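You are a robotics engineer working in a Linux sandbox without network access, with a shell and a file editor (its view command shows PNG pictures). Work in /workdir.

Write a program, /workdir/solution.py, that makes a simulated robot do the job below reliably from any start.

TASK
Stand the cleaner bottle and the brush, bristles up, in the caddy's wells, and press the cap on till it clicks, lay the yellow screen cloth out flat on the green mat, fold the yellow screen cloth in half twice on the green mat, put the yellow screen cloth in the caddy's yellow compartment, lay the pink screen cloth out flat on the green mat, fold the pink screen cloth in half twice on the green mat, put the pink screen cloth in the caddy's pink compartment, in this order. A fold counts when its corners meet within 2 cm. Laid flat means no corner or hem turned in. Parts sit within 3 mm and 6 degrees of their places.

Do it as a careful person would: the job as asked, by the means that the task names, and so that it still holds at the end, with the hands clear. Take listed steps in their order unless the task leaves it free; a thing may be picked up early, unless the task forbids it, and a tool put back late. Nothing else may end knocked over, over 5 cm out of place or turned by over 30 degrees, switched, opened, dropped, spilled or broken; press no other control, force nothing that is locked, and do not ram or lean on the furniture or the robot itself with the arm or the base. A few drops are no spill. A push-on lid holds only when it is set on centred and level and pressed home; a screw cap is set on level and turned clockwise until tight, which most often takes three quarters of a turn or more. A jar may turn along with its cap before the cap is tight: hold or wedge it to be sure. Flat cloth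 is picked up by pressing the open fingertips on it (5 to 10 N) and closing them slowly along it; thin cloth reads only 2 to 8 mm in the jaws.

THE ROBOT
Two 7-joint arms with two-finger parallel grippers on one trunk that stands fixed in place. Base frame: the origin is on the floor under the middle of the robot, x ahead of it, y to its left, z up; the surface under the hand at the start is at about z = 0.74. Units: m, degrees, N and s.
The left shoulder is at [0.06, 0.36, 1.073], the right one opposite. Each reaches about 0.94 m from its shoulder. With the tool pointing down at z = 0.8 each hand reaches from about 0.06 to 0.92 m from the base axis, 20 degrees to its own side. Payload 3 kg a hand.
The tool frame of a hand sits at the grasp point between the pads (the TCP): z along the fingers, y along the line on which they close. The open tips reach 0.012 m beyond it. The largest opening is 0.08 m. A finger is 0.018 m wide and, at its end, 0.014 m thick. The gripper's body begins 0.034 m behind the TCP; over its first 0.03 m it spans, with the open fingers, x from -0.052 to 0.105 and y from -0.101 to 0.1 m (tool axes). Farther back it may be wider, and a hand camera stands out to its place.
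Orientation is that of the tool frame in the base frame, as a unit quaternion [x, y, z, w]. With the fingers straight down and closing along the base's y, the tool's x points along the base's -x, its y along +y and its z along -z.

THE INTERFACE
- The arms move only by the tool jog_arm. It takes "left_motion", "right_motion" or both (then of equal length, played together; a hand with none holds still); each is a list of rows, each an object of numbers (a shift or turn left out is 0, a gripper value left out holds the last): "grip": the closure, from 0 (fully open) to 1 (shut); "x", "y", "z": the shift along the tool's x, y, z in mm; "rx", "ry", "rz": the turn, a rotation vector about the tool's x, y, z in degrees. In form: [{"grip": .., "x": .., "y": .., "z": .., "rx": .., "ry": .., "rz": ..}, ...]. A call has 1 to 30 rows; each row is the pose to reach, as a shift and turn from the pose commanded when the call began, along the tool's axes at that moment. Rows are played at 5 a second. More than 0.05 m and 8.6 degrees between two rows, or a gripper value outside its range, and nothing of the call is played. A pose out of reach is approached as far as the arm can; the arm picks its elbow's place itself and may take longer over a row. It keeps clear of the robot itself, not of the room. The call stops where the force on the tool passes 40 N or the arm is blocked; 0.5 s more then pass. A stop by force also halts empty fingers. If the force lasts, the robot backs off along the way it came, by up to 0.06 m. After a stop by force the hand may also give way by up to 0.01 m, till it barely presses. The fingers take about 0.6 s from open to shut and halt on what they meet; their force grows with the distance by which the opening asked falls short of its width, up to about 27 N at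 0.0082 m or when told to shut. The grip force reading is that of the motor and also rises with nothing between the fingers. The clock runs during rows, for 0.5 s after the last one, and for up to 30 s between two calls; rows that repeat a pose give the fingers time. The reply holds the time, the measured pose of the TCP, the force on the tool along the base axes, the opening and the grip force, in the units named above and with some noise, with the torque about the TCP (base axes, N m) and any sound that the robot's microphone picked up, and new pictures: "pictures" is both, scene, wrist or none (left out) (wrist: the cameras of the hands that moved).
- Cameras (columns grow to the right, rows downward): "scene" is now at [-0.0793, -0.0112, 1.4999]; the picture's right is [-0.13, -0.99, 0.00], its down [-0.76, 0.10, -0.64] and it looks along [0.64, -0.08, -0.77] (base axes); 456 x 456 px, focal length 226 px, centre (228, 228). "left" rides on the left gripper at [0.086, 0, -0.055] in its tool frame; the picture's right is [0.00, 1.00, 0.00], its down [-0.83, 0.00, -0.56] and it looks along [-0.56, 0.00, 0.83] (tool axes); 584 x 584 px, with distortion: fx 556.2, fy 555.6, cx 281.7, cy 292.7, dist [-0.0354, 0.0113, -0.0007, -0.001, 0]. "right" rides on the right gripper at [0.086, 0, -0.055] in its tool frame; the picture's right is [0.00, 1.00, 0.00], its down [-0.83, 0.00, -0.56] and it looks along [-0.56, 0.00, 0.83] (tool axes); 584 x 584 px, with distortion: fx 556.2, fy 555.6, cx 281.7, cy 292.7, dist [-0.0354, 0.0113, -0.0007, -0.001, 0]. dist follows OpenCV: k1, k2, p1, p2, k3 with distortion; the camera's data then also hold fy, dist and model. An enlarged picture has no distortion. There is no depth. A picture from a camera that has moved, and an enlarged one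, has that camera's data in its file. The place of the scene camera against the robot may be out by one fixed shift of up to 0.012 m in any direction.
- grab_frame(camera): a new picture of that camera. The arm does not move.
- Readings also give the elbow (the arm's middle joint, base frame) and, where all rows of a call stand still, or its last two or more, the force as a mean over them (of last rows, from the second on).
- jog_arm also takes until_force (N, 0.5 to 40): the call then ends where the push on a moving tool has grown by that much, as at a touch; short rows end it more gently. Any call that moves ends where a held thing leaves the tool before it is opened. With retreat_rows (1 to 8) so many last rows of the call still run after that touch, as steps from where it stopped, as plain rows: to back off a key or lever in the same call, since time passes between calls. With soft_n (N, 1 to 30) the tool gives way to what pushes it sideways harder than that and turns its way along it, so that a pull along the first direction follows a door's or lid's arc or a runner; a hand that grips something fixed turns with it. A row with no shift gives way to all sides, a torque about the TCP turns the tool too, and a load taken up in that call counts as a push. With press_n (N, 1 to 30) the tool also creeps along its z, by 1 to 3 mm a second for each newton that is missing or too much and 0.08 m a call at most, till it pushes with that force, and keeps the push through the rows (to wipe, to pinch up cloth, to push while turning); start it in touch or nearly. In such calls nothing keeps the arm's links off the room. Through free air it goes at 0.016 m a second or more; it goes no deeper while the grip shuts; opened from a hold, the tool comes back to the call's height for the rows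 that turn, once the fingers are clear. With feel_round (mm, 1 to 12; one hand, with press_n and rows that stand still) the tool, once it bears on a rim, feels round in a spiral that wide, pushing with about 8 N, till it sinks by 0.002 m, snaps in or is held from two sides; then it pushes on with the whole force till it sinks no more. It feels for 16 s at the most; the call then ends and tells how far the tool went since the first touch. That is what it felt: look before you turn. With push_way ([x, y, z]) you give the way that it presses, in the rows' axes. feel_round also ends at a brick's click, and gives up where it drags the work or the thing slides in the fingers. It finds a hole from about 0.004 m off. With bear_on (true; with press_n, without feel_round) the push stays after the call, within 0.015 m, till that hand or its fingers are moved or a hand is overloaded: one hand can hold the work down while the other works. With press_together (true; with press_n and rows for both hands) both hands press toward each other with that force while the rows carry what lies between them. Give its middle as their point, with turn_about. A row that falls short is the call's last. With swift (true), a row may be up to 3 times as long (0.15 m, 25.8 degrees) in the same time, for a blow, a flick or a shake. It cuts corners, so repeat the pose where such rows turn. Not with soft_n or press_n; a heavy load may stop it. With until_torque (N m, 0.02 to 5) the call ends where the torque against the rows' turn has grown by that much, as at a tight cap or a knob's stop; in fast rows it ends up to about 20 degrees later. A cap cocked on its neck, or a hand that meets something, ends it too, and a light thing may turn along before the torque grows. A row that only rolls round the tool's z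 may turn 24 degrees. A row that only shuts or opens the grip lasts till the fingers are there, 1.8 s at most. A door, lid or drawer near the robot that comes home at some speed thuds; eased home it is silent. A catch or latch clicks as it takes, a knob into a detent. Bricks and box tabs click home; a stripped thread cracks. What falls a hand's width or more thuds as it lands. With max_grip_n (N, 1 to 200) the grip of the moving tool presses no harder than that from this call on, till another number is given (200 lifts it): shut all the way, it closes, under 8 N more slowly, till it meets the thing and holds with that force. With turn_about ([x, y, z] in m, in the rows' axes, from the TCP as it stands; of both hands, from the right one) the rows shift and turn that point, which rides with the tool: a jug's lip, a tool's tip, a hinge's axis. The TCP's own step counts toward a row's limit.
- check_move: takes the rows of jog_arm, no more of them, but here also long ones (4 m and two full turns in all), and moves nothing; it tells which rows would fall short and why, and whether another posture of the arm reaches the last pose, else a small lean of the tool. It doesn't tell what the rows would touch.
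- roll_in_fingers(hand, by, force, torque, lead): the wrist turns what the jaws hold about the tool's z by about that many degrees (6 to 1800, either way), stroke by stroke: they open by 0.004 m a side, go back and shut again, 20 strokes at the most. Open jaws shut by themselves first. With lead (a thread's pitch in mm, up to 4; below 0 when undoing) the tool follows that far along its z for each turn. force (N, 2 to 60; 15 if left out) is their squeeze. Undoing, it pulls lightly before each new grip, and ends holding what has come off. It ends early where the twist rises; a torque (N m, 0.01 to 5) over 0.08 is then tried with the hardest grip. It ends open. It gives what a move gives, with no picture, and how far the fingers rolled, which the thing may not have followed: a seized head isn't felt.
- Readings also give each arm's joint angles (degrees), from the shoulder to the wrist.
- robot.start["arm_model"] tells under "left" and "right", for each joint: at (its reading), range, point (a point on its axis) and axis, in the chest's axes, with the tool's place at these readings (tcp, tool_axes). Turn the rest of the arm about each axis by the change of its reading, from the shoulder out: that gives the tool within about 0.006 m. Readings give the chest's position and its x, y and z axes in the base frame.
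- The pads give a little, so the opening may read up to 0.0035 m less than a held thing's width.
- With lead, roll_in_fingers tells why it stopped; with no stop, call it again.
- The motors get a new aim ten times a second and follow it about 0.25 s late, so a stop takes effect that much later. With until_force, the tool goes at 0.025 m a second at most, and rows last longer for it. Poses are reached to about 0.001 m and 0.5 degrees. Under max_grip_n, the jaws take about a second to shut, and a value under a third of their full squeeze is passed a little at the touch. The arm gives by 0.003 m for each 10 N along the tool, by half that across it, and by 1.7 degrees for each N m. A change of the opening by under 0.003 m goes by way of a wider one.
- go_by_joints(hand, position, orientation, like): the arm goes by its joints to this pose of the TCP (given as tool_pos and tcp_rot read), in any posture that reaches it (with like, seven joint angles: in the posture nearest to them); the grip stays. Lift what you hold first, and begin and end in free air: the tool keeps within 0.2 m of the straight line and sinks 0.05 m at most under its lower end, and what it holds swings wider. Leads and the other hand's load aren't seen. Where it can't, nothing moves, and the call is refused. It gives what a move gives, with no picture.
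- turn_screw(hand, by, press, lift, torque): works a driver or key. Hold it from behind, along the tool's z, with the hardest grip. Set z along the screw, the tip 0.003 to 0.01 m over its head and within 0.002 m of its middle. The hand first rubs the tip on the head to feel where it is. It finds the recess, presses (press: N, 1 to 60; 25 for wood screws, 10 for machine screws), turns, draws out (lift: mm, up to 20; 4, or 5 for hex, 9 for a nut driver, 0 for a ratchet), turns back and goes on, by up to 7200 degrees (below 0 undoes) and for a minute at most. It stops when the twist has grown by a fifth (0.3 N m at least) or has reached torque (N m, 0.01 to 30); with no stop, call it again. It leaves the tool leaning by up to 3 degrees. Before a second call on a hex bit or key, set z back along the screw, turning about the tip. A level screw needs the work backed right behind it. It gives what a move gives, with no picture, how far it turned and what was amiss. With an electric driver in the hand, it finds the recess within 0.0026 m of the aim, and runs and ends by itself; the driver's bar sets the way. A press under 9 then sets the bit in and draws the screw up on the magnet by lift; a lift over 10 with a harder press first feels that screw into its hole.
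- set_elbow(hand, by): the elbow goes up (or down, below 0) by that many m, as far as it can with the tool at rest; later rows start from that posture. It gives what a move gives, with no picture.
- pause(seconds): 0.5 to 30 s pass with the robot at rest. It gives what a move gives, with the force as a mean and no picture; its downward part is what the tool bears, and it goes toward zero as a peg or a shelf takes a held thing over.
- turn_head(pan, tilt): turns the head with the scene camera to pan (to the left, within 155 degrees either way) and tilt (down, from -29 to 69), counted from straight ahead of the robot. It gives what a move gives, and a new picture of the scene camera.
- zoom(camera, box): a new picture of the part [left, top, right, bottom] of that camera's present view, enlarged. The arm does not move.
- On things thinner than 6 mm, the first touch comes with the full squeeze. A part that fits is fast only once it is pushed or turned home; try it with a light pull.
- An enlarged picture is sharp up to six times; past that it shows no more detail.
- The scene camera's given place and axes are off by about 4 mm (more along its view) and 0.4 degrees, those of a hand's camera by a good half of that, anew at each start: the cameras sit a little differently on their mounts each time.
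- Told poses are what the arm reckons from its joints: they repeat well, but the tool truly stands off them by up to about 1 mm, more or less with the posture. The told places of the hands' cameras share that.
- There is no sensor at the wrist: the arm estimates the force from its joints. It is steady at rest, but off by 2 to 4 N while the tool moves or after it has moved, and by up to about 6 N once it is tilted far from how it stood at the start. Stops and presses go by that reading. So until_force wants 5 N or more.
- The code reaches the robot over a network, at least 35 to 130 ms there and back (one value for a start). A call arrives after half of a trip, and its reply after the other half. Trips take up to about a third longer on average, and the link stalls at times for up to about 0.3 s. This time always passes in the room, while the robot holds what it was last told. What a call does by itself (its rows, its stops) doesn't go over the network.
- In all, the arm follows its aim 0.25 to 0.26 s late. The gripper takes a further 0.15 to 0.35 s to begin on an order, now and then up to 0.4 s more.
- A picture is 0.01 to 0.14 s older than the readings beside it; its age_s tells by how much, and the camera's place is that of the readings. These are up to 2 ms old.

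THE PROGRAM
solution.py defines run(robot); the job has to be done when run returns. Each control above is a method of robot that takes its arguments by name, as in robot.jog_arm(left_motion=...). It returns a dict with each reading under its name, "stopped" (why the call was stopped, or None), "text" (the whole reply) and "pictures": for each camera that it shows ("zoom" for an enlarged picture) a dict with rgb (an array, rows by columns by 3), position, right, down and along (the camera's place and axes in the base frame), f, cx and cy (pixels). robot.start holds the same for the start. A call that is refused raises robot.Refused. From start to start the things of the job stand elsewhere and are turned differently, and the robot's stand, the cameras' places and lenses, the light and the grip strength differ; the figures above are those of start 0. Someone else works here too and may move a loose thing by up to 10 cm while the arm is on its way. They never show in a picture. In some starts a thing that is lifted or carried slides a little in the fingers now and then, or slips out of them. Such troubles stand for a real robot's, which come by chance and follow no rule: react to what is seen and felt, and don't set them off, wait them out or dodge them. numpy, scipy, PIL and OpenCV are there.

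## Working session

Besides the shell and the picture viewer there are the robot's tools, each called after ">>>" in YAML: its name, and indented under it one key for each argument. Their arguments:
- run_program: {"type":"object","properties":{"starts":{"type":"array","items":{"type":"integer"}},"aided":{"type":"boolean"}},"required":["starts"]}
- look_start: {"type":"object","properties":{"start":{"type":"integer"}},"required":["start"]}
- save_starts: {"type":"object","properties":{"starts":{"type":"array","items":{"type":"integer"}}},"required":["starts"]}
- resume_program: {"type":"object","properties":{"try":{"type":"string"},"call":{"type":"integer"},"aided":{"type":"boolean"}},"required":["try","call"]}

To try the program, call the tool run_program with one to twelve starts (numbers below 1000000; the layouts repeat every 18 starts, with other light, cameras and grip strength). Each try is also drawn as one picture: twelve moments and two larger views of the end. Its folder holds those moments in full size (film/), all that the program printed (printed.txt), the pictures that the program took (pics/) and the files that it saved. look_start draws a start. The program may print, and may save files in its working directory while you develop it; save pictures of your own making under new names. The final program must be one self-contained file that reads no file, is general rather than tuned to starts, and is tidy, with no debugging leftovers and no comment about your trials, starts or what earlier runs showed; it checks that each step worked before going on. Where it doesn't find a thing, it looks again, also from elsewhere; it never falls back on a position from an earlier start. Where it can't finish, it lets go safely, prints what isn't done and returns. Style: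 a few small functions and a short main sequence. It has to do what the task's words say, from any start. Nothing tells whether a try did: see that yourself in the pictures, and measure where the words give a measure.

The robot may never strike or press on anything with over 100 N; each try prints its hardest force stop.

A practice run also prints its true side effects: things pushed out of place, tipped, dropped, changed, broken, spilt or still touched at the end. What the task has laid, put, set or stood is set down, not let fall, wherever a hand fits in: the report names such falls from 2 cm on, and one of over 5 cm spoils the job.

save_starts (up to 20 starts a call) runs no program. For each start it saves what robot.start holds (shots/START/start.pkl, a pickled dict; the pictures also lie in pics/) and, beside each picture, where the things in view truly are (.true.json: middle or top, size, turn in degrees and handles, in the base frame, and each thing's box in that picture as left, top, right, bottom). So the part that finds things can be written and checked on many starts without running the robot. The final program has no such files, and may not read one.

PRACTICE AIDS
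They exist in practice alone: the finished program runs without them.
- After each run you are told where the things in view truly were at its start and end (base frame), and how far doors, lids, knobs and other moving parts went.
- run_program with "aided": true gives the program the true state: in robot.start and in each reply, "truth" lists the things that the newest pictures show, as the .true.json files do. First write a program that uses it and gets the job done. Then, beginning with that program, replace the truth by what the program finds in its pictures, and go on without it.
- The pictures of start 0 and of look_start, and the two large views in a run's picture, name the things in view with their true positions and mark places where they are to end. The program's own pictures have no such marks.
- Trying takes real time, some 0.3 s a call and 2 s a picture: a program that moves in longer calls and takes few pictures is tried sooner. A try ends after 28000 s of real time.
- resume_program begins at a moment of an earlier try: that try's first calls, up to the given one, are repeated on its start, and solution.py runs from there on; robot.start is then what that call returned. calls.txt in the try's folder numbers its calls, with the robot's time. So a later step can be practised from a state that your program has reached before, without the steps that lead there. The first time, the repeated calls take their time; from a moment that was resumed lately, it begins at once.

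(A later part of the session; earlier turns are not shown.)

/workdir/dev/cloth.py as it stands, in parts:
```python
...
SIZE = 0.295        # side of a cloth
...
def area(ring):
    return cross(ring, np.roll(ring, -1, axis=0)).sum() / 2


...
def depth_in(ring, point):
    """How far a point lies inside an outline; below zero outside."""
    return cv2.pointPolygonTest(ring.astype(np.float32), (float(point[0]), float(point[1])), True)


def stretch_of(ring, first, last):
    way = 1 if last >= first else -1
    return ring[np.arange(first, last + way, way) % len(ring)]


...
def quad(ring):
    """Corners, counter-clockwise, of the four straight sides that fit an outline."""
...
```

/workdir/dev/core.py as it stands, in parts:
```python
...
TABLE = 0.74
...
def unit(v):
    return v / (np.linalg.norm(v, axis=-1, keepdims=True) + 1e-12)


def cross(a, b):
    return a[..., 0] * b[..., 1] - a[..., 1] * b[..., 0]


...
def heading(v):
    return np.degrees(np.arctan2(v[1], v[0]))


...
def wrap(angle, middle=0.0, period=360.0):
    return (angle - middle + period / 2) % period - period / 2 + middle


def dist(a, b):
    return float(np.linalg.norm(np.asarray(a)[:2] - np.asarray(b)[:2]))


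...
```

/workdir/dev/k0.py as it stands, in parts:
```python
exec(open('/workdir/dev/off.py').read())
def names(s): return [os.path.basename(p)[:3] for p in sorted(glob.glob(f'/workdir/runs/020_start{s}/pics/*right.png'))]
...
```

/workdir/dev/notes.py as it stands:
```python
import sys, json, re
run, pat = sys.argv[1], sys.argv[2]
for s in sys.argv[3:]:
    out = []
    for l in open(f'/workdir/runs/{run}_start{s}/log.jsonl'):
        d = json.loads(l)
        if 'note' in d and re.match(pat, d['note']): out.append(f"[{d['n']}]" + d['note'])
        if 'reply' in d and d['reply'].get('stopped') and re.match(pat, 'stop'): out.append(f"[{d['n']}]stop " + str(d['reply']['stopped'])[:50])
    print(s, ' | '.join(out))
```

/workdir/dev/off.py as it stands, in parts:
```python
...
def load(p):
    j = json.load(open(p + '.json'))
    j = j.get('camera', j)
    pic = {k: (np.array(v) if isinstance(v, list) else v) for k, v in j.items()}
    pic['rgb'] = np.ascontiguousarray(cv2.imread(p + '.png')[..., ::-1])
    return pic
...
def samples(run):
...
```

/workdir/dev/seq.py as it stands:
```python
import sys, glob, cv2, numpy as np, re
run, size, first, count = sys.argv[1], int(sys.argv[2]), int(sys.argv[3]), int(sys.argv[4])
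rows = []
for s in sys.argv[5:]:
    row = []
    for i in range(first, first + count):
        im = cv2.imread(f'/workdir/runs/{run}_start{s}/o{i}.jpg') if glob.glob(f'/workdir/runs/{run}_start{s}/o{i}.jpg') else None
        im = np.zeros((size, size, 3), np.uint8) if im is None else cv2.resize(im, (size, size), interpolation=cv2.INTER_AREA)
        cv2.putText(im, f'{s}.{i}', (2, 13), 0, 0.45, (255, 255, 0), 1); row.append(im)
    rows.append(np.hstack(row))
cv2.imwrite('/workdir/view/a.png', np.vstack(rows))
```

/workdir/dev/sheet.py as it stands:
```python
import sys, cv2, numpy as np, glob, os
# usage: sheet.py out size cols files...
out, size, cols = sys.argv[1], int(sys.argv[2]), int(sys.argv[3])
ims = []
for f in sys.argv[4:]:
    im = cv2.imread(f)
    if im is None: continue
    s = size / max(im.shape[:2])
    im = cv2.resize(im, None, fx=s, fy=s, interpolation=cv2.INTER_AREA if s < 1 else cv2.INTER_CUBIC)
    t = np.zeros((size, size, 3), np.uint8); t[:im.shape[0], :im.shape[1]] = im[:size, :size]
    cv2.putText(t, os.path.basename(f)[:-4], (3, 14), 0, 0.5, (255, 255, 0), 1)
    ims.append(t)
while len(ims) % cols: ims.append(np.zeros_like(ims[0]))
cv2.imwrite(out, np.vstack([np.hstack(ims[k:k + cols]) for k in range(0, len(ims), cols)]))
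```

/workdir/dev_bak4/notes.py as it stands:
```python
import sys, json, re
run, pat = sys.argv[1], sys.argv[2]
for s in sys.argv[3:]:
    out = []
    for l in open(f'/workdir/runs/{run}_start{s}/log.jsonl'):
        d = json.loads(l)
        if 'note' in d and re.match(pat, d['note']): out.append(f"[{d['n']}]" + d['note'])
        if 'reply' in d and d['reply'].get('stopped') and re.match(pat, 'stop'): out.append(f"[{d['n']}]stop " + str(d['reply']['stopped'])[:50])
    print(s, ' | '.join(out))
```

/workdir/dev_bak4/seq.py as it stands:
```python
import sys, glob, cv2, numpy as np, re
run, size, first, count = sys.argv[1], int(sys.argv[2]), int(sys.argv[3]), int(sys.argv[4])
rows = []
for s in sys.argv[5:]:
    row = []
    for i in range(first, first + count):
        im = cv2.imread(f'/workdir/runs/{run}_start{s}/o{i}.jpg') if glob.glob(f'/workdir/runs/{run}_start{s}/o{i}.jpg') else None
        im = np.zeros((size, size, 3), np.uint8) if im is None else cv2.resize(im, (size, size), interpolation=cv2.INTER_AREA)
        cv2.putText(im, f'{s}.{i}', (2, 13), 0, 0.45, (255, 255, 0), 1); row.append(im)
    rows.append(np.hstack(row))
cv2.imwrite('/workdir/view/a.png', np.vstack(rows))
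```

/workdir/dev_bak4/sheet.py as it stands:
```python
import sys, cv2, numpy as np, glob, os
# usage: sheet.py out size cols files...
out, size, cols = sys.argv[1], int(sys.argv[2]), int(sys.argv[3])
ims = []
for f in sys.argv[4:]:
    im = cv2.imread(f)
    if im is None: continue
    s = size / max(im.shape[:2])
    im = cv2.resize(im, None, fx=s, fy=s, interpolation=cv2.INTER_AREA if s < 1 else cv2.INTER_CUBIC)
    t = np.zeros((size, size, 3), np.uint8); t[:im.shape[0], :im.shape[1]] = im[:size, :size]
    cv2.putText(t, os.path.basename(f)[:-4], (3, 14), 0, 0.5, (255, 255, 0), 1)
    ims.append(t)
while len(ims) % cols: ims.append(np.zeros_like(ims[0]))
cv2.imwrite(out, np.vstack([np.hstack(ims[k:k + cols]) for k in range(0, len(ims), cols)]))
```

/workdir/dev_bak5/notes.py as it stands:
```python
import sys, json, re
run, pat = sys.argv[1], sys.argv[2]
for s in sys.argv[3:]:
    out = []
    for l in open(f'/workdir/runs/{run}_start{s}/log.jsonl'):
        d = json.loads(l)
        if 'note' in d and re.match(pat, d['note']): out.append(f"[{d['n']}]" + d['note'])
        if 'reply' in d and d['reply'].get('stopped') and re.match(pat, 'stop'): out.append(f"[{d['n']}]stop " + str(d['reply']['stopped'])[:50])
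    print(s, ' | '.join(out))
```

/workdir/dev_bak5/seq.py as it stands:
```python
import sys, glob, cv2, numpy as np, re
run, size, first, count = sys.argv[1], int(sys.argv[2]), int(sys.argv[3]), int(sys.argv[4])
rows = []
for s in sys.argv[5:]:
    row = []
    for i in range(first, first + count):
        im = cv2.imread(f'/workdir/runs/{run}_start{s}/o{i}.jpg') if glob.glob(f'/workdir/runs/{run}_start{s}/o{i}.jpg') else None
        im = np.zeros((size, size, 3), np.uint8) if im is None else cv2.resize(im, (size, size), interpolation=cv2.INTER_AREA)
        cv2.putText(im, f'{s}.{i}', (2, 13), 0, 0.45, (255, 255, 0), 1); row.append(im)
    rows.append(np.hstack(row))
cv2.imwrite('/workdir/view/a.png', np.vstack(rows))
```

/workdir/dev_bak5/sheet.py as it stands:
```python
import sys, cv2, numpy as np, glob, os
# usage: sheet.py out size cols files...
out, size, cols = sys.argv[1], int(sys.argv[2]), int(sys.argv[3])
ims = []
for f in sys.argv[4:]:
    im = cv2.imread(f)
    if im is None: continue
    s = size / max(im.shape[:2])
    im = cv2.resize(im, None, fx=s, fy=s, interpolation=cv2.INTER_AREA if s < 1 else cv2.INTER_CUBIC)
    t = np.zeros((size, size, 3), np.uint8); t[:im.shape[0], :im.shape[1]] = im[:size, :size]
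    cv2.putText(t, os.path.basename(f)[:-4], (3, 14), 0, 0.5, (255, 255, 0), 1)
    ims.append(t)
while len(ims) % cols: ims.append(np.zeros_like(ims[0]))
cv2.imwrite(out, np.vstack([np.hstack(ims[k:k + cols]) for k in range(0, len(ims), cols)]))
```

View /workdir/view/a.png

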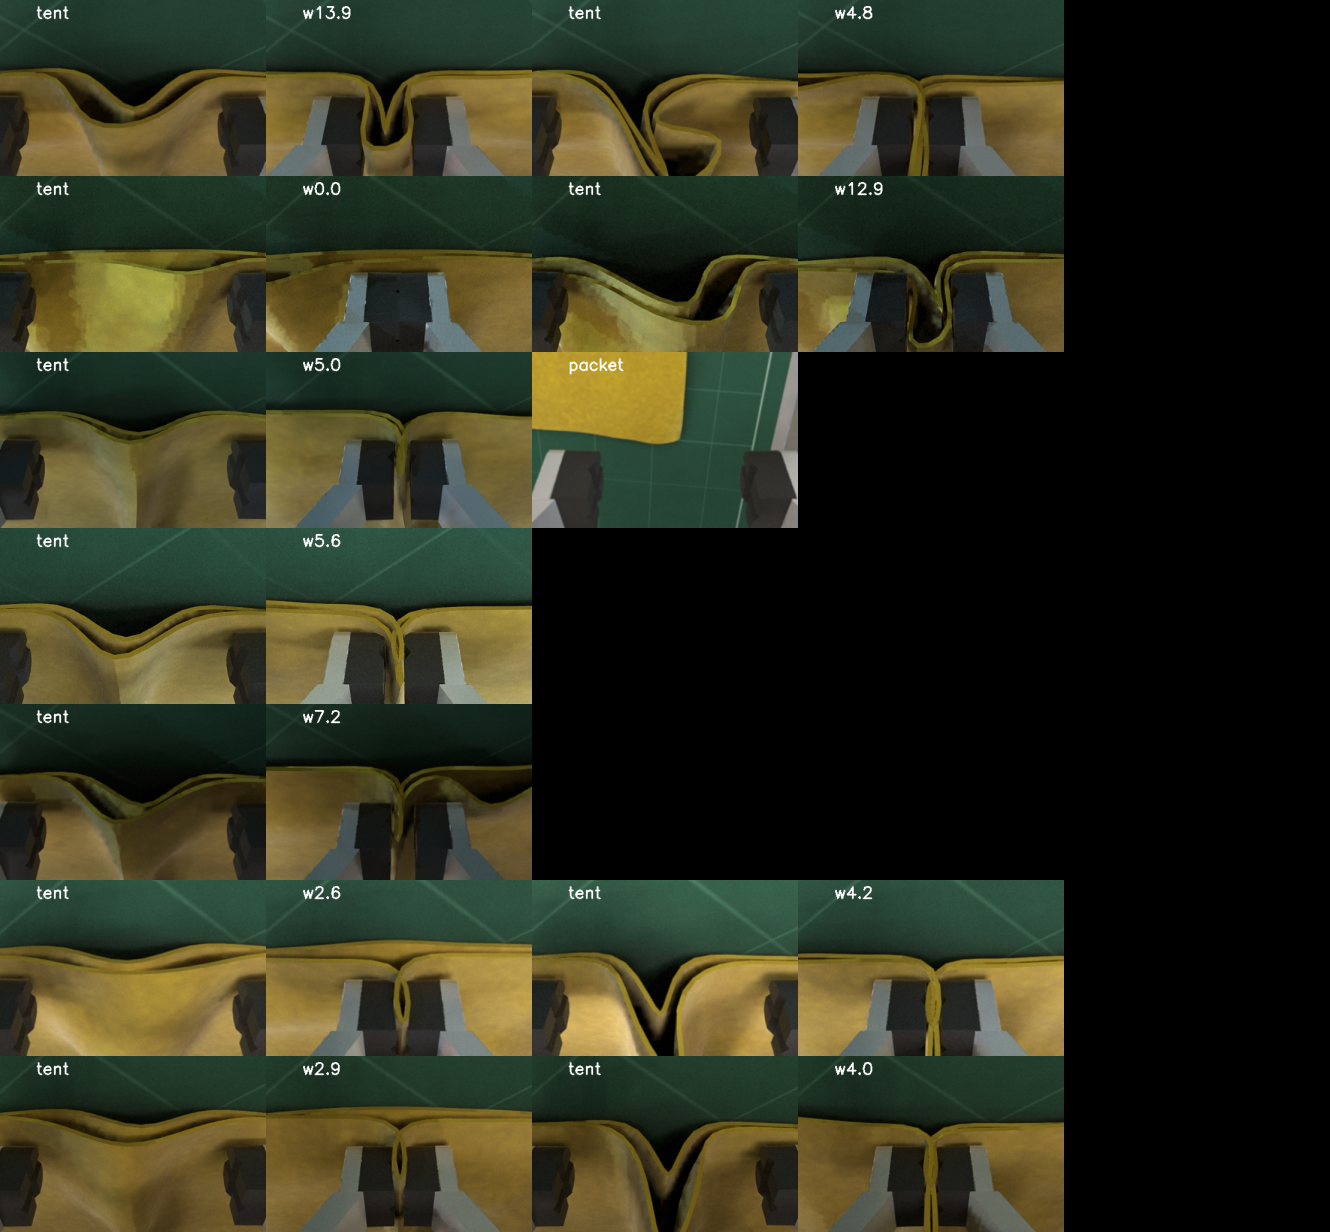

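```bash
cd /workdir; cat dev/cam.py | head -90; cat dev/off.py; cat dev/showlog.py; cat dev/tl.py
```

```text
# ---------------------------------------------------------------- pictures

def axes(pic):
    return np.array([pic['right'], pic['down'], pic['along']])


def lens(pic):
    matrix = np.array([[pic['f'], 0, pic['cx'] - 0.5], [0, pic.get('fy') or pic['f'], pic['cy'] - 0.5], [0, 0, 1]])
    return matrix, np.array(pic['dist'] if pic.get('dist') is not None else [0] * 5, float)


def project(pic, points):
    """Pixels of points of the base frame; those far outside the view are put just outside it."""
    local = (np.reshape(points, (-1, 3)) - pic['position']) @ axes(pic).T
    local = np.clip(local / np.maximum(local[:, 2:], 1e-3), -1.5, 1.5)
    return cv2.projectPoints(local, np.zeros(3), np.zeros(3), *lens(pic))[0][:, 0]


def on_plane(pic, pixels, z):
    flat = cv2.undistortPoints(np.reshape(pixels, (-1, 1, 2)).astype(float), *lens(pic))[:, 0]
    rays = np.c_[flat, np.ones(len(flat))] @ axes(pic)
    return (pic['position'] + rays * (z - pic['position'][2]) / rays[:, 2:])[:, :2]


class Plan:
    """A picture redrawn as seen from straight above, true to scale at height z; rows run along x, columns along y."""

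    def __init__(self, pic, centre, half, z=TABLE, step=0.001):
        self.origin, self.step = np.asarray(centre[:2]) - half, step
        size = int(2 * half / step)
        coarse = np.arange(0, size + 8, 8) * step
        grid = np.stack(np.meshgrid(coarse + self.origin[0], coarse + self.origin[1], z, indexing='ij'), axis=-1)
        pixels = project(pic, grid).reshape(len(coarse), len(coarse), 2).astype(np.float32)
        pixels = cv2.warpAffine(pixels, np.eye(2, 3) * 8, (size, size))
        self.rgb = cv2.remap(pic['rgb'], pixels, None, cv2.INTER_LINEAR)

    def points(self, pixels):
        return np.reshape(pixels, (-1, 2))[:, ::-1] * self.step + self.origin

    def pixels(self, points):
        return np.round((np.reshape(points, (-1, 2)) - self.origin) / self.step)[:, ::-1].astype(np.int32)

    def outlines(self, mask):
        """The outlines of a mask, the largest first."""
        found = cv2.findContours(mask, cv2.RETR_EXTERNAL, cv2.CHAIN_APPROX_NONE)[0]
        return [self.points(c) for c in sorted(found, key=cv2.contourArea, reverse=True)]


def colour(rgb, name):
    r, g, b = cv2.split(cv2.GaussianBlur(rgb.astype(np.float32), (0, 0), 0.9) + 1)
    rg, rb, bg = (r - g) / (r + g), (r - b) / (r + b), (b - g) / (b + g)
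    mask = {'yellow': (rg > -0.06) & (rg < 0.2) & (rb > 0.16) & (bg < -0.11) & (r > 25),
            'pink': (rg > 0.09) & (bg > -0.04) & (r > 25),
            'wood': (rg > 0.08) & (rg < 0.22) & (bg < -0.08) & (bg > -0.3) & (r > 25) & (r < 165),
            'green': (rg < -0.1) & (bg < -0.02),
            'blue': (rb < -0.15) & (bg > 0.07)}[name]
    return mask.astype(np.uint8)


def disc(size):
    return cv2.getStructuringElement(cv2.MORPH_ELLIPSE, (size, size))


def mat_marks(plan):
    """The mat's ruling with the shading taken out, and where the bare mat is."""
    grey = np.log(plan.rgb.astype(np.float32) @ [0.5, 0.3, 0.2] + 8)
    marks = cv2.GaussianBlur(grey, (0, 0), 1.3) - cv2.GaussianBlur(grey, (0, 0), 5)
    bare = cv2.erode(colour(cv2.medianBlur(plan.rgb, 7), 'green'), np.ones((41, 41), np.uint8))
    return np.clip(100 + marks * 1000, 0, 255).astype(np.uint8), bare


def mount_effect(pic, points):
    """How points seen on the table shift with a shift and a turn of the camera along its own axes."""
    rays = np.c_[points, np.full(len(points), TABLE)] - pic['position']
    moves = np.concatenate([np.tile(axes(pic), (len(rays), 1, 1)), np.cross(axes(pic), rays[:, None])], axis=1)
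    return (moves - rays[:, None] * moves[..., 2:] / rays[:, None, 2:])[..., :2].transpose(0, 2, 1)


def mount_errors(views, centre):
    """The errors of the hand cameras' mounts that make all views (hand, picture) of the mat agree."""
    plans = [Plan(pic, centre, 0.25) for _, pic in views]
    marks = [mat_marks(plan) for plan in plans]
    effects, misses = [np.zeros((0, 12))], [np.zeros(0)]
    for i, j in combinations(range(len(views)), 2):
        first = cv2.goodFeaturesToTrack(marks[i][0], 40, 0.1, 30, mask=marks[i][1] & marks[j][1], blockSize=9)
        if first is None:
            continue
        second = cv2.calcOpticalFlowPyrLK(marks[i][0], marks[j][0], first, None, winSize=(25, 25), maxLevel=1)[0]
import json, sys, glob, os
from itertools import combinations
exec(open('/workdir/dev/core.py').read()); DEBUG = True
exec(open('/workdir/dev/cam.py').read())
def load(p):
    j = json.load(open(p + '.json'))
    j = j.get('camera', j)
    pic = {k: (np.array(v) if isinstance(v, list) else v) for k, v in j.items()}
    pic['rgb'] = np.ascontiguousarray(cv2.imread(p + '.png')[..., ::-1])
    return pic
exec(open('/workdir/dev/cloth.py').read()); exec(open('/workdir/dev/things.py').read())
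def samples(run):
    for d in sorted(glob.glob(f'/workdir/runs/{run}_start*')):
        for l in open(d + '/log.jsonl'):
            j = json.loads(l)
            if j.get('note', '').startswith('seen'):
                w = j['note'].split(' ', 6); n = int(w[1])
                try: K = np.array(eval(w[6][:w[6].index(']]') + 2]))
                except Exception: continue
                yield d.split('_start')[1] + '.' + str(n), w[2], np.load(f'{d}/ring{n}.npy'), K
import sys, json
f = sys.argv[1]; a = int(sys.argv[2]) if len(sys.argv) > 2 else 0; b = int(sys.argv[3]) if len(sys.argv) > 3 else 99999
J = len(sys.argv) > 4
for l in open(f + '/log.jsonl'):
    d = json.loads(l)
    if not a <= d['n'] <= b: continue
    if 'note' in d: print('   #', d['note'][:230]); continue
    r = d['reply']; s = f"{d['n']} {d['call'][:5]} t={r.get('time','')}"
    for h in ('left', 'right'):
        if h + '_motion' in d['args'] or d['args'].get('hand') == h:
            if h + '_tool_pos' in r: s += f" {h[0].upper()}{r[h+'_tool_pos']} w={r[h+'_width']*1000:.1f} g={r[h+'_finger_force']} F={r[h+'_ft_force']}".replace(', ', ',') + (str([round(x) for x in r[h+'_joint angles']]) if J else '')
    if r.get('stopped'): s += ' STOP ' + r['stopped'][11:110]
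    for k in r:
        if 'sound' in k or 'hear' in k: s += f' {k}={r[k]}'
    print(s)
"""tl.py RUN starts... : compact timeline of looks and acts"""
import sys, json, re
run = sys.argv[1]
for s in sys.argv[2:]:
    out = []
    for l in open(f'/workdir/runs/{run}_start{s}/log.jsonl'):
        if not l.startswith('{"note'): continue
        t = json.loads(l)['note']
        if t.startswith('seen'):
            m = re.match(r'seen (\d+) (\w+) +(\S*) ?a(\S+) m(\d+)', t); out.append(f"{m[1]}{m[2][0]}:{m[4][1:] if m[4][0]=='0' else m[4]}/{m[5]}")
        elif t.startswith('act'): out[-1:] = [out[-1] + '>' + ' '.join(t.split()[2:])] if out else []
        elif t.startswith(('MISS', 'LOST')): out.append(t[:4] + '(' + ','.join(str(round(float(x) * 1000, 1)) for x in t.split()[1:]) + ')')
    print(s, ' '.join(out))
```

```bash
cd /workdir; python3 dev/tl.py 047 48 49 50 51 52 53 54 55 56 57 58 59; ls runs/047_start54 runs/047_start54/pics | head -80 | tr '\n' ' '
```

```text
48 0p:.27/40>aside 1y:.21/36>drag 2y:.39/43>drag 3y:.42/84>h0.2 MISS(5.3,0.4) 4y:.43/49>h0.3 5y:.62/85>c1.4 6y:.99/18>c2.4 7y:.94/9>c2.5 8y:.99/5>C2.4 9y:.77/3>turn 10y:.73/10>C0.7 11y:.69/39>turn-176 12y:.67/34>c1.8 MISS(0.0,0.0) 13y:.70/19>c2.1 MISS(0.0,0.0) 14y:.69/29>h0.9 15y:.99/8>fold1 16y:.51/16>end
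49 0p:.28/39>drag 1p:.21/48>aside 2y:.20/34>drag 3y:.33/24>drag 4y:.32/36>drag 5y:.33/94>drag 6y:.34/113>drag 7y:.30/99>drag 8y:.26/50>drag 9y:.31/98>drag 10y:.35/120>drag 11y:.33/93>x0.2 12y:.36/52>drag 13y:.29/111>drag 14y:.34/42>h0.5 MISS(0.0,2.6) 15y:.42/68>c1.8 16y:.52/58>c0.8 17y:.50/54>h0.4 18y:.51/79>h0.4 19y:.48/64>h0.3
50 0p:.37/31>aside 1y:.21/36>drag 2y:.37/58>c1.0 3y:.65/70>c2.0 4y:.87/21>h0.9 5y:.95/9>turn-87 6y:.95/14>c2.2 7y:.98/9>c2.3 8y:1.00/6>C2.5 9y:1.01/7>turn 10y:.83/10>C2.5 11y:.98/7>fold1 12y:.51/15>fold2 MISS(2.3) 13y:.51/17>end
51 0p:.30/57>aside 1y:.21/34>drag 2y:.46/116>h0.5 3y:.75/24>h0.9 4y:.83/9>c2.0 5y:.93/11>c2.5 MISS(0.0,2.5) 6y:.97/20>h0.9 MISS(0.0,13.9) 7y:.90/21>turn-11 8y:.90/19>h0.9 9y:.96/17>c2.2 MISS(0.0,2.5) 10y:.97/18>h1.0 MISS(0.0,2.5) 11y:.94/19>turn-4 12y:.94/18>h0.6 13y:.95/46>c2.0 14y:.95/25>h0.9 15y:.98/12>drag MISS(0.0) 16y:.99/14>c2.5 MISS(0.0,3.4) 17y:.98/17>turn2 18y:.98/17>c0.8 19y:.99/16> 20y:.99/16>c2.4 MISS(0.0,2.5)
52 0p:.27/48>drag 1p:.23/39>aside 2y:.21/33>drag 3y:.43/26>h0.8 LOST(0.0,2.6) 4y:.26/35>drag 5y:.40/50>c1.6 MISS(3.8,0.0) 6y:.46/62>c1.0 7y:.84/17>c2.3 8y:.98/8>C2.2 9y:.97/8>turn 10y:.85/25>C2.2 11y:.99/7>c2.3 12y:.98/9>c1.9 13y:.96/10>c2.6 14y:.98/6>fold1 15y:.51/4>fold2 MISS(4.8,13.9) 16y:.27/12>stow
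53 0p:.32/40>drag 1p:.24/19>drag 2p:.25/19>aside 3y:.21/33>drag 4y:.45/36>c2.0 5y:.97/19>c2.2 6y:.97/8>C2.1 7y:.97/11>turn 8y:.87/16>C2.4 9y:.99/5>C2.3 10y:.99/6>fold1 11y:.52/7>fold2 MISS(3.9,0.0) MISS(4.2,12.9) 12y:.42/17>end
54 0p:.25/60>aside 1y:.21/34>drag 2y:.39/41>h0.9 3y:.60/82>c2.4 4y:1.00/5>C2.5 5y:.99/5>turn 6y:.95/14>C2.3 7y:.97/9>C2.2 8y:1.00/5>fold1 9y:.50/5>fold2 10y:.26/6>stow
55 0p:.30/35>drag 1p:.20/40>aside 2y:.21/36>drag 3y:.56/54>h0.7 4y:.64/26>c1.1 5y:.74/30>c2.1 MISS(4.8,0.4) 6y:.79/28>c2.2 7y:.86/27>c2.0 8y:1.00/8>C2.4 9y:1.01/6>turn 10y:.96/9>C2.5 11y:1.01/5>fold1 12y:.52/3>fold2 13y:.27/4>stow
56 0p:.34/37>drag 1p:.29/14>drag 2p:.20/20>aside 3y:.21/35>drag 4y:.42/92>c0.3 5y:.64/60>c2.4 6y:1.00/4>C2.4 7y:.99/8>turn 8y:.98/5>C2.4 9y:.97/12>C2.4 10y:.96/12>c2.4 11y:.99/5>fold1 12y:.51/6>fold2 13y:.26/6>stow
57 0p:.27/41>drag 1p:.19/27>aside 2y:.21/33>drag 3y:.38/70>x0.2 4y:.34/228>drag MISS(0.0) 5y:.33/301>drag 6y:.28/31>drag 7y:.36/52>x0.1 MISS(3.2,0.0) 8y:.34/38>drag 9y:.34/217>h0.3 10y:.54/69>turn-28 11y:.58/96>h0.5 12y:.60/33>turn-81 13y:.63/26>h0.9 14y:.96/16>c2.6 15y:.99/11> 16y:.99/11>fold1 17y:.51/4>fold2 MISS(4.5,2.6) 18y:.28/15>end
58 0p:.27/41>drag 1p:.18/22>aside 2y:.21/35>drag 3y:.51/32>h0.5 4y:.72/19>c1.4 5y:.96/7>c2.6 6y:.98/14>c2.4 7y:.89/22>c2.5 8y:1.00/3>c2.5 9y:.97/11>C2.6 10y:.97/7>turn 11y:.84/8>c2.2 12y:1.00/6>fold1 13y:.51/4>fold2 MISS(4.7,2.9) 14y:.27/14>end
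59 0p:.27/39>drag 1p:.20/24>aside 2y:.21/35>drag 3y:.42/49>h0.8 4y:.45/22>h0.6 5y:.65/22>turn-87 6y:.58/30>h0.6 7y:.76/8>c2.0 8y:.76/21>c2.4 9y:.92/4>c2.5 10y:.94/3>c2.5 11y:.89/5>c2.6 12y:.95/3>c2.7 13y:.87/6>c2.6 14y:.81/5>c2.6 MISS(2.5,0.0) 15y:.80/5>c2.4 16y:.64/13>c2.6 17y:.89/4>drag 18y:.38/83>h0.5
runs/047_start54: calls.txt film film.png log.jsonl o0.jpg o1.jpg o10.jpg o2.jpg o3.jpg o4.jpg o5.jpg o6.jpg o7.jpg o8.jpg o9.jpg pics printed.txt ring0.npy ring1.npy ring10.npy ring2.npy ring3.npy ring4.npy ring5.npy ring6.npy ring7.npy ring8.npy ring9.npy s0.png s1.png s2.png solution.py  runs/047_start54/pics: 000_left.json 000_left.png 000_right.json 000_right.png 000_scene.json 000_scene.png 001_left.json 001_left.png 001_right.json 001_right.png 003_left.json 003_left.png 003_right.json 003_right.png 004_left.json 004_left.png 004_right.json 004_right.png 006_left.json 006_left.png 006_right.json 006_right.png 007_left.json 007_left.png 007_right.json 007_right.png 008_left.json 008_left.png 008_right.json 008_right.png 021_left.json 021_left.png 021_right.json 021_right.png 025_left.json 025_left.png 025_right.json 025_right.png 041_left.json 041_left.png 041_right.json 041_right.png 057_left.json 057_left.png 057_right.json 
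```

```bash
cd /workdir; python3 dev/seq.py 047 300 7 12 59; python3 dev/notes.py 047 'draw|shape' 59 | cut -c1-170 | tail -24
```

```text
59 [5]shape 0 pink 0.27 [51, 114, 159, 168, 188, 211] [204, 155, 93, 173] 39 | [14]shape 1 pink 0.21 [40, 69, 81, 116, 118, 155] [145, 143, 112, 122] 24 | [15]shape 2 yel
```

View /workdir/view/a.png

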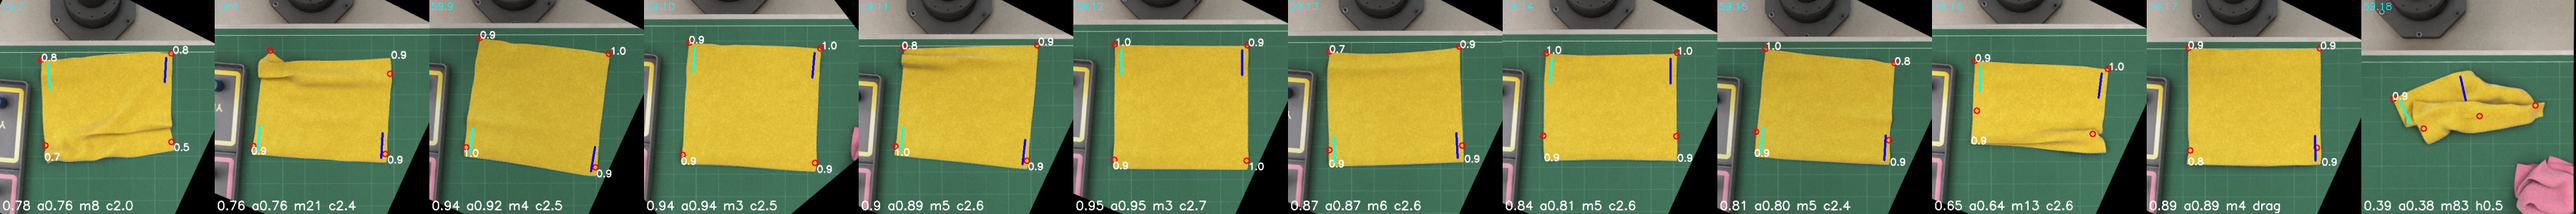

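```bash
cd /workdir; cat > dev/tucks.py <<'E'
"""tucks.py RUN... : per look, how deep each true corner lies inside the outline (near-right, far-right, far-left, near-left)"""
import sys
exec(open('/workdir/dev/off.py').read())
for run in sys.argv[1:]:
    for d in sorted(glob.glob(f'/workdir/runs/{run}_start*')):
        out = []; acts = {}; draws = {}; last = None
        notes = [json.loads(l)['note'] for l in open(d + '/log.jsonl') if l.startswith('{"note')]
        for t in notes:
            if t.startswith('act'): last = int(t.split()[1]); acts[last] = ' '.join(t.split()[2:])
            if t.startswith('draw'): V = json.loads(t[5:]); acts[last] += '[' + ' '.join(f'{k[0]}{v * (1000 if v < 1 else 1):g}' for k, v in V.items() if k in ('h', 'loose', 'tilt', 'fwd')) + ']'
            if t.startswith('down'): acts[last] += 'F' if eval(t[t.rindex('['):])[0] < 0 else 'N'
        for t in notes:
            if not t.startswith('seen'): continue
            w = t.split(' ', 6); n = int(w[1])
            try: K = np.array(eval(w[6][:w[6].index(']]') + 2]))
            except Exception: continue
            ring = np.load(f'{d}/ring{n}.npy'); a = area(ring) / SIZE ** 2
            if a < 0.74: continue
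            c = K[:, :2].mean(0); order = np.argsort([wrap(heading(k[:2] - c), 0) for k in K])
            out.append(f"{n}:{a:.2f}" + str([round(depth_in(ring, K[i]) * 1000) for i in order]).replace(' ', '') + acts.get(n, ''))
        if out: print(d.split('runs/')[1], ' '.join(out))
E
python3 dev/tucks.py 047
```

```text
047_start48 6:0.99[0,11,-1,-2]c2.4[h18 t15 l6]F 7:0.94[-1,-1,-2,-2]c2.5[h18 t21 l0]N 8:0.99[-1,-3,-2,-1]C2.4[h28 t15 l6]F 9:0.77[1,-1,-2,0]turn 15:0.99[-1,-2,-1,-2]fold1
047_start50 4:0.87[9,-2,2,3]h0.9[h28 t15 l0]F 5:0.95[-1,-2,7,-1]turn-87 6:0.95[-2,6,0,-1]c2.2[h28 t15 l6]F 7:0.98[-1,4,1,-1]c2.3[h28 t21 l6]F 8:1.00[-2,4,1,0]C2.5[h18 t21 l0]F 9:1.01[-3,3,2,-1]turn 10:0.83[5,-1,0,-2]C2.5[h28 t21 l0]N 11:0.98[5,-1,-1,-1]fold1
047_start51 3:0.75[9,-2,9,0]h0.9[h28 t21 l0]F 4:0.83[5,-2,2,0]c2.0[h18 t21 l0]N 5:0.93[-1,-2,17,-1]c2.5[h28 t15 l0] 6:0.97[9,-2,14,-1]h0.9[h18 t15 l0] 7:0.90[27,-2,14,-1]turn-11 8:0.90[27,-2,13,-1]h0.9[h28 t15 l0]N 9:0.96[0,-3,15,-1]c2.2[h18 t15 l0] 10:0.97[9,-2,13,-1]h1.0[h28 t15 l6] 11:0.94[9,-2,14,0]turn-4 12:0.94[9,-2,13,0]h0.6[h18 t15 l6]N 13:0.95[0,-2,28,0]c2.0[h18 t21 l6]F 14:0.95[8,-3,17,-1]h0.9[h18 t21 l6]N 15:0.98[0,-2,9,-1]drag 16:0.99[-1,-2,9,0]c2.5[h28 t21 l6] 17:0.98[-2,-2,9,0]turn2 18:0.98[-2,-2,9,0]c0.8[h28 t15 l0]N 19:0.99[-1,-2,9,-1] 20:0.99[-1,-3,9,0]c2.4[h18 t21 l0]
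047_start52 7:0.84[15,-2,-3,6]c2.3[h28 t21 l0]N 8:0.98[1,-3,-3,7]C2.2[h18 t15 l6]F 9:0.97[1,-3,-3,5]turn 10:0.85[5,-3,-3,-1]C2.2[h28 t21 l6]N 11:0.99[5,-2,-4,-1]c2.3[h18 t21 l0]N 12:0.98[5,-3,-4,-1]c1.9[h18 t15 l0]F 13:0.96[3,-2,-3,0]c2.6[h28 t21 l0]N 14:0.98[3,-3,-4,0]fold1
047_start53 5:0.97[-1,-2,15,0]c2.2[h28 t21 l6]F 6:0.97[-1,-2,-1,0]C2.1[h18 t15 l6]N 7:0.97[-1,-2,-2,0]turn 8:0.87[0,-2,-1,0]C2.4[h28 t21 l0]N 9:0.99[-1,-2,-1,0]C2.3[h28 t21 l0]N 10:0.99[-1,-2,-1,0]fold1
047_start54 4:1.00[-1,-4,-2,0]C2.5[h18 t21 l6]N 5:0.99[-1,-2,-2,0]turn 6:0.95[-1,-2,-3,-2]C2.3[h28 t21 l6]F 7:0.97[-3,-3,-2,-1]C2.2[h28 t15 l6]N 8:1.00[-2,-3,-1,-1]fold1
047_start55 5:0.74[-1,0,27,1]c2.1[h28 t15 l0] 6:0.79[-1,-1,29,3]c2.2[h28 t15 l0]F 7:0.86[-1,0,-1,5]c2.0[h18 t15 l0]N 8:1.00[-1,-1,2,1]C2.4[h18 t15 l0]N 9:1.01[-1,-1,1,0]turn 10:0.96[-1,-1,0,1]C2.5[h18 t15 l6]N 11:1.01[0,-1,0,1]fold1
047_start56 6:1.00[-2,-2,-2,-2]C2.4[h18 t15 l0]F 7:0.99[-2,-1,-2,-3]turn 8:0.98[-2,-2,-2,-2]C2.4[h18 t21 l6]N 9:0.97[-2,-2,-2,-3]C2.4[h28 t15 l6]F 10:0.96[-2,-2,-2,-2]c2.4[h28 t21 l0]N 11:0.99[-2,-2,-2,-3]fold1
047_start57 14:0.96[0,2,-1,-1]c2.6[h18 t15 l6]F 15:0.99[-1,-1,0,-1] 16:0.99[0,0,-1,-1]fold1
047_start58 5:0.96[-1,-1,-2,6]c2.6[h18 t15 l6]N 6:0.98[-1,-1,-2,-2]c2.4[h18 t15 l6]F 7:0.89[-2,-2,-3,3]c2.5[h18 t21 l0]N 8:1.00[-1,0,-3,-3]c2.5[h28 t21 l6]F 9:0.97[-1,-1,-3,-3]C2.6[h18 t15 l6]N 10:0.97[-1,-1,-2,-3]turn 11:0.84[-2,0,-2,-3]c2.2[h28 t15 l0]F 12:1.00[-2,-1,-2,-3]fold1
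047_start59 7:0.76[-3,1,3,0]c2.0[h18 t21 l6]F 8:0.76[-3,2,4,2]c2.4[h18 t15 l6]N 9:0.92[-2,5,3,-1]c2.5[h28 t21 l6]N 10:0.94[-2,2,4,-2]c2.5[h28 t15 l6]F 11:0.89[-3,1,3,-1]c2.6[h18 t15 l0]N 12:0.95[-2,2,4,-2]c2.7[h18 t15 l0]F 13:0.87[-3,1,2,-2]c2.6[h18 t21 l6]N 14:0.81[-1,0,1,-3]c2.6[h28 t15 l6] 15:0.80[-2,-1,2,-2]c2.4[h18 t15 l6]N 17:0.89[-2,4,9,-2]drag
```

```bash
cd /workdir; cat > dev/kinks.py <<'E'
"""kinks.py RUN... : last near-flat look of each cloth: per own corner (distance from the fitted square's corner, height)"""
import sys
exec(open('/workdir/dev/off.py').read())
for run in sys.argv[1:]:
    by = {}
    for tag, name, ring, K in samples(run):
        if area(ring) / SIZE ** 2 < 0.9: continue
        Q = quad(ring)
        by.setdefault((tag.split('.')[0], name), []).append(tag.split('.')[1] + ':' + ','.join(
            ('.' if np.linalg.norm(Q - k[:2], axis=1).min() < 0.007 and k[2] < 0.747 else f'{np.linalg.norm(Q - k[:2], axis=1).min() * 1000:.0f}^{(k[2] - TABLE) * 1000:.0f}') for k in K))
    for k, v in by.items(): print(run, k[0], k[1][0], ' '.join(v[:2] + v[2:][-3:]))
E
python3 dev/kinks.py 024 039 047
```

```text
024 0 p 4:11^1,.,.,13^1 5:11^1,.,.,14^1 12:14^1,.,.,35^1
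024 1 y 5:.,21^1,8^1,. 9:.,.,7^11,. 10:.,.,.,. 11:8^1,.,.,.
024 13 y 11:16^1,30^4,.,20^12 12:18^1,22^4,.,7^12 13:18^1,23^4,8^1,6^12
024 17 y 6:5^7,23^1,18^2,. 12:26^1,11^1,.,22^1
024 3 y 5:.,.,.,. 6:9^1,29^2,13^1,.
024 7 y 11:.,30^1,.,27^1
024 8 p 9:.,7^13,.,. 10:.,3^11,23^5,.
039 36 y 5:.,16^1,.,. 6:28^1,.,.,19^1 7:.,.,.,.
039 37 y 5:.,14^1,32^1,. 6:28^1,.,.,31^1 11:32^1,.,.,. 12:.,16^1,26^1,. 13:24^1,.,.,24^2
039 39 y 9:.,9^1,.,. 17:.,.,.,40^1 18:.,.,.,.
039 40 y 8:.,.,4^8,. 21:7^1,.,8^3,.
039 42 y 5:5^10,.,.,.
039 42 p 14:7^1,.,29^1,22^1 15:9^1,.,.,.
039 43 y 6:.,.,.,. 15:.,39^35,7^5,. 16:.,5^16,23^1,24^1 17:.,12^11,.,.
039 45 y 4:.,10^4,7^1,. 11:26^2,30^1,.,. 13:26^3,23^1,.,. 14:.,.,32^1,24^1 15:.,.,.,.
039 46 y 10:.,.,.,10^1 18:.,8^1,31^1,. 19:23^1,.,.,15^1 20:.,8^1,.,.
039 47 y 6:.,25^1,.,. 7:.,.,.,. 20:20^1,18^10,.,. 21:8^1,26^10,.,. 22:.,5^10,.,.
047 48 y 6:.,38^1,.,. 7:.,.,.,7^1 8:.,.,.,. 15:.,.,.,9^1
047 50 y 5:.,9^1,10^1,19^25 6:.,12^1,8^4,21^26 8:.,.,.,11^20 9:.,.,.,10^20 11:.,.,9^2,7^19
047 51 y 5:10^1,.,.,18^4 6:.,26^1,.,35^1 18:8^1,12^1,.,26^1 19:10^1,.,.,26^1 20:10^1,.,.,26^1
047 52 y 8:17^20,.,.,. 9:16^18,.,.,. 12:17^17,7^1,.,. 13:5^8,.,.,13^2 14:5^11,.,.,.
047 53 y 5:9^1,9^1,7^3,34^1 6:.,.,9^1,8^1 7:.,.,.,16^1 9:.,.,.,8^1 10:.,8^1,.,8^1
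047 54 y 4:.,.,.,. 5:.,.,.,. 6:.,13^1,.,. 7:.,.,10^1,. 8:.,.,.,.
047 55 y 8:.,.,8^1,10^5 9:.,.,.,. 10:.,10^1,.,. 11:.,.,.,.
047 56 y 6:.,.,.,. 7:.,10^1,.,. 9:.,.,.,17^1 10:.,16^1,.,9^1 11:.,.,.,.
047 57 y 14:35^1,7^6,.,. 15:8^1,.,12^1,. 16:7^1,.,12^1,.
047 58 y 5:.,.,18^1,. 6:.,.,.,16^1 9:.,.,10^1,. 10:.,.,.,. 12:.,.,.,.
047 59 y 9:.,.,18^1,21^1 10:.,.,17^1,20^1 12:.,.,20^1,20^1
```

```bash
cd /workdir; python3 dev/sheet.py view/a.png 400 4 runs/047_start48/o15.jpg runs/047_start48/o16.jpg runs/047_start50/o11.jpg runs/047_start50/o12.jpg runs/047_start53/o10.jpg runs/047_start52/o14.jpg runs/047_start52/o15.jpg runs/047_start51/o19.jpg; python3 dev/notes.py 047 'seen 1[56]' 48;  python3 dev/notes.py 047 'seen 1[12]' 50
```

```text
48 [153]seen 15 yellow 0.99 a0.99 m8 [[0.743, -0.071, 0.741], [0.451, -0.066, 0.741], [0.445, 0.224, 0.741], [0.738, 0.221, 0.741]] [0.28999999165534973, 0.2919999957084656, 0.30000001192092896, 0.2930000126361847] 402 | [163]seen 16 yellow 0.53 a0.51 m16 [[0.433, 0.041, 0.741], [0.439, 0.056, 0.742], [0.649, 0.26, 0.741], [0.621, 0.257, 0.741]] [0.14900000393390656, 0.296999990940094, 0.1459999978542328, 0.30799999833106995] 427
50 [117]seen 11 yellow 0.96 a0.98 m7 [[0.359, 0.217, 0.741], [0.649, 0.21, 0.741], [0.649, -0.078, 0.742], [0.361, -0.071, 0.759]] [0.2849999964237213, 0.2980000078678131, 0.2879999876022339, 0.29600000381469727] 318 | [127]seen 12 yellow 0.52 a0.51 m15 [[0.606, 0.239, 0.742], [0.584, 0.239, 0.748], [0.381, 0.03, 0.741], [0.393, 0.045, 0.761]] [0.15000000596046448, 0.2980000078678131, 0.1469999998807907, 0.3059999942779541] 342
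```

View /workdir/view/a.png

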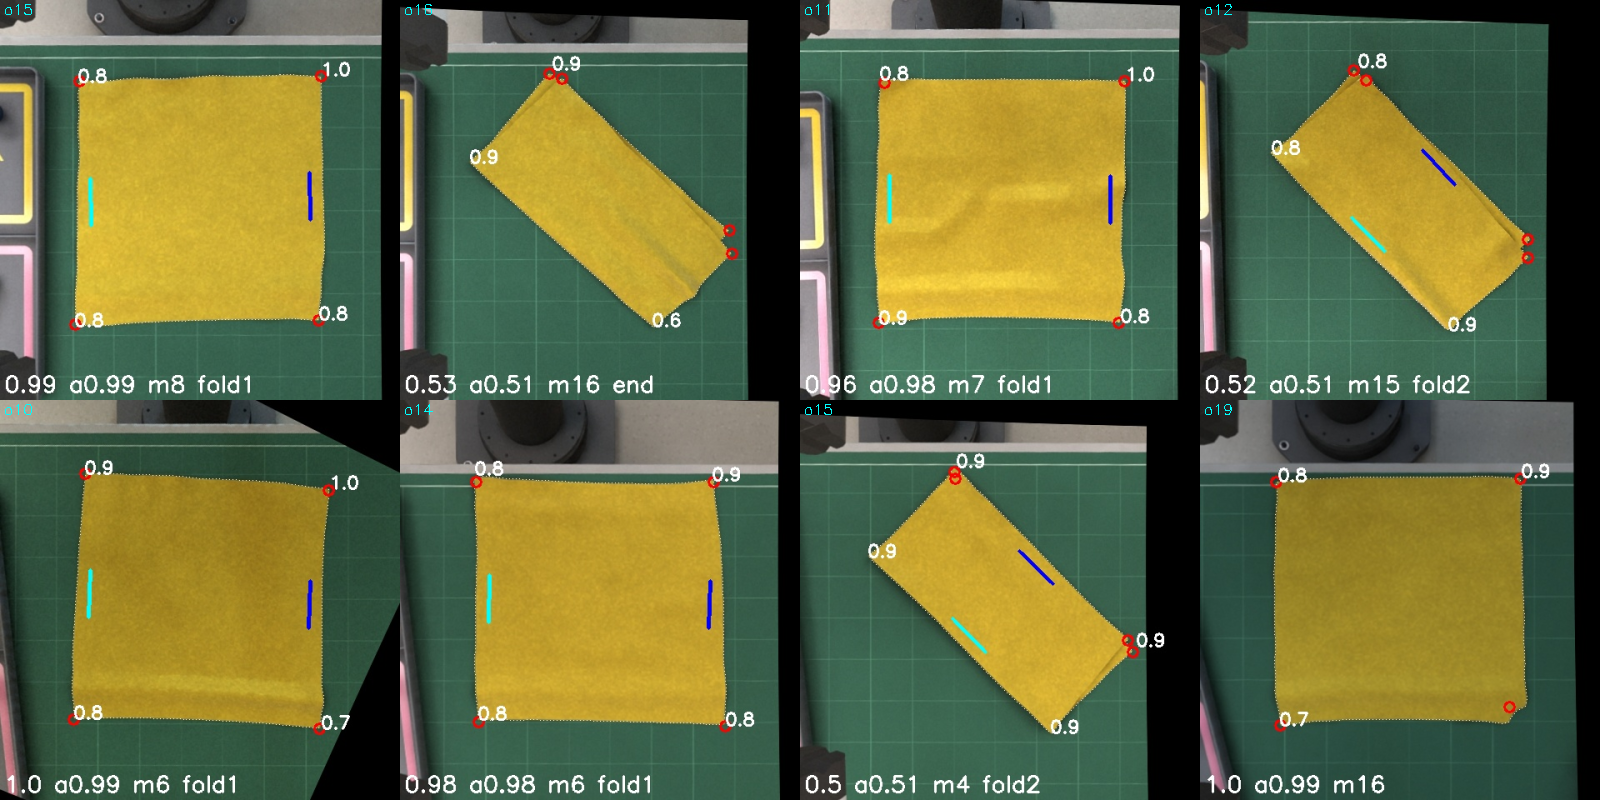

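```bash
cd /workdir; cat > dev/blunt.py <<'E'
import sys
exec(open('/workdir/dev/off.py').read())
def sharp(ring, corners):
    out, gaps = [], []
    for corner in corners:
        i = np.argmin(np.linalg.norm(ring - corner, axis=1))
        a, b = (stretch_of(ring, i + 10 * way, i + 35 * way) for way in (-1, 1))
        (p, u), (q, v) = ((s.mean(axis=0), unit(s[-8:].mean(axis=0) - s[:8].mean(axis=0))) for s in (a, b))
        m = p + u * cross(q - p, v) / cross(u, v)
        out.append(m); gaps.append(np.linalg.norm(ring - m, axis=1).min())
    return np.array(out), np.array(gaps)
rows = []
for run in sys.argv[1:]:
    for tag, name, ring, K in samples(run):
        if area(ring) / SIZE ** 2 < 0.965: continue
        Q = quad(ring); S, G = sharp(ring, Q)
        for q, s, g in zip(Q, S, G):
            k = K[np.argmin(np.linalg.norm(K[:, :2] - q, axis=1))]
            rows.append((tag, dist(k, q) * 1000, dist(k, s) * 1000, g * 1000, (k[2] - TABLE) * 1000))
A = np.array([r[1:] for r in rows]); low = (A[:, 3] < 3) & (A[:, 1] < 12)
print(len(A), 'flat corners: quad err', np.percentile(A[low, 0], [50, 90, 99]).round(1), 'sharp err', np.percentile(A[low, 1], [50, 90, 99]).round(1), 'gap', np.percentile(A[low, 2], [10, 50, 90, 99, 100]).round(1))
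print(' '.join(f'{r[0]}:e{r[2]:.0f}g{r[3]:.1f}z{r[4]:.0f}' for r, l in zip(rows, low) if not l or r[3] > 4.5))
E
python3 dev/blunt.py 039 047
```

```text
248 flat corners: quad err [ 3.8  9.2 16.3] sharp err [2.7 5.  7.2] gap [1.1 3.2 5.5 7.8 8.9]
36.5:e3g6.5z1 36.5:e4g4.5z1 36.5:e2g0.5z4 36.7:e4g4.9z1 37.9:e2g2.3z3 37.9:e5g4.7z3 37.9:e7g7.5z1 39.9:e4g3.9z3 39.18:e2g4.9z1 40.8:e4g2.5z8 40.21:e4g5.5z1 40.21:e6g5.5z1 40.21:e5g3.4z3 42.5:e2g1.7z10 42.5:e5g4.8z2 42.15:e6g6.0z1 42.15:e4g6.3z1 43.6:e3g4.2z5 43.17:e2g5.0z1 43.17:e3g3.4z11 45.4:e7g5.7z4 45.15:e4g0.2z3 45.15:e1g1.0z3 46.10:e2g2.7z4 46.10:e5g4.5z3 46.20:e5g5.0z1 46.20:e4g5.0z1 47.6:e27g16.4z1 47.6:e4g6.4z1 47.6:e4g4.9z2 47.7:e4g4.0z3 47.22:e5g3.6z10 48.6:e2g0.5z5 48.6:e14g0.7z1 48.8:e7g7.0z1 48.15:e3g5.5z1 50.7:e4g5.2z1 50.7:e10g4.5z20 50.7:e2g1.6z4 50.8:e11g4.4z20 50.8:e3g1.9z6 50.9:e11g4.9z20 50.9:e5g3.1z6 50.11:e9g3.7z19 51.6:e26g16.6z1 51.6:e22g4.8z1 51.10:e26g16.7z1 51.10:e27g12.1z1 51.15:e7g7.8z1 51.15:e30g20.0z1 51.16:e7g7.8z1 51.16:e29g19.4z1 51.17:e29g19.7z1 51.18:e29g19.7z1 51.19:e5g5.5z1 51.19:e29g19.7z1 51.20:e4g5.7z1 51.20:e29g19.9z1 52.8:e12g2.9z20 52.8:e6g8.0z1 52.9:e11g3.1z18 52.11:e10g2.5z18 52.12:e11g3.2z17 52.12:e4g4.8z1 52.12:e2g1.7z3 52.14:e8g2.1z11 52.14:e3g0.7z3 53.5:e28g11.4z1 53.5:e1g1.1z3 53.6:e5g5.4z1 53.6:e8g8.9z1 53.9:e5g5.0z1 53.10:e6g6.3z1 54.4:e5g5.4z1 54.4:e6g6.0z1 54.5:e4g5.0z1 54.5:e3g4.6z1 54.5:e6g6.5z1 54.7:e2g4.7z1 55.8:e6g5.6z1 55.8:e4g2.1z5 55.9:e4g2.0z6 55.9:e6g6.2z1 55.11:e5g4.7z1 55.11:e2g0.6z6 56.7:e3g5.7z1 56.11:e3g5.3z1 57.15:e4g4.5z1 58.8:e6g5.0z1 58.8:e3g4.6z1 58.9:e5g4.7z1 58.10:e4g4.9z1 58.12:e3g4.6z1
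```

```bash
cd /workdir; python3 dev/sheet.py view/a.png 300 6 $(for i in 3 4 5 6 7 8 9 10 11 12 13 14 15 16 17 18 19; do echo runs/047_start49/o$i.jpg; done); python3 dev/notes.py 047 'mat' 49
```

```text
49 [4]mat [0.462, 0.955, 0.508]
```

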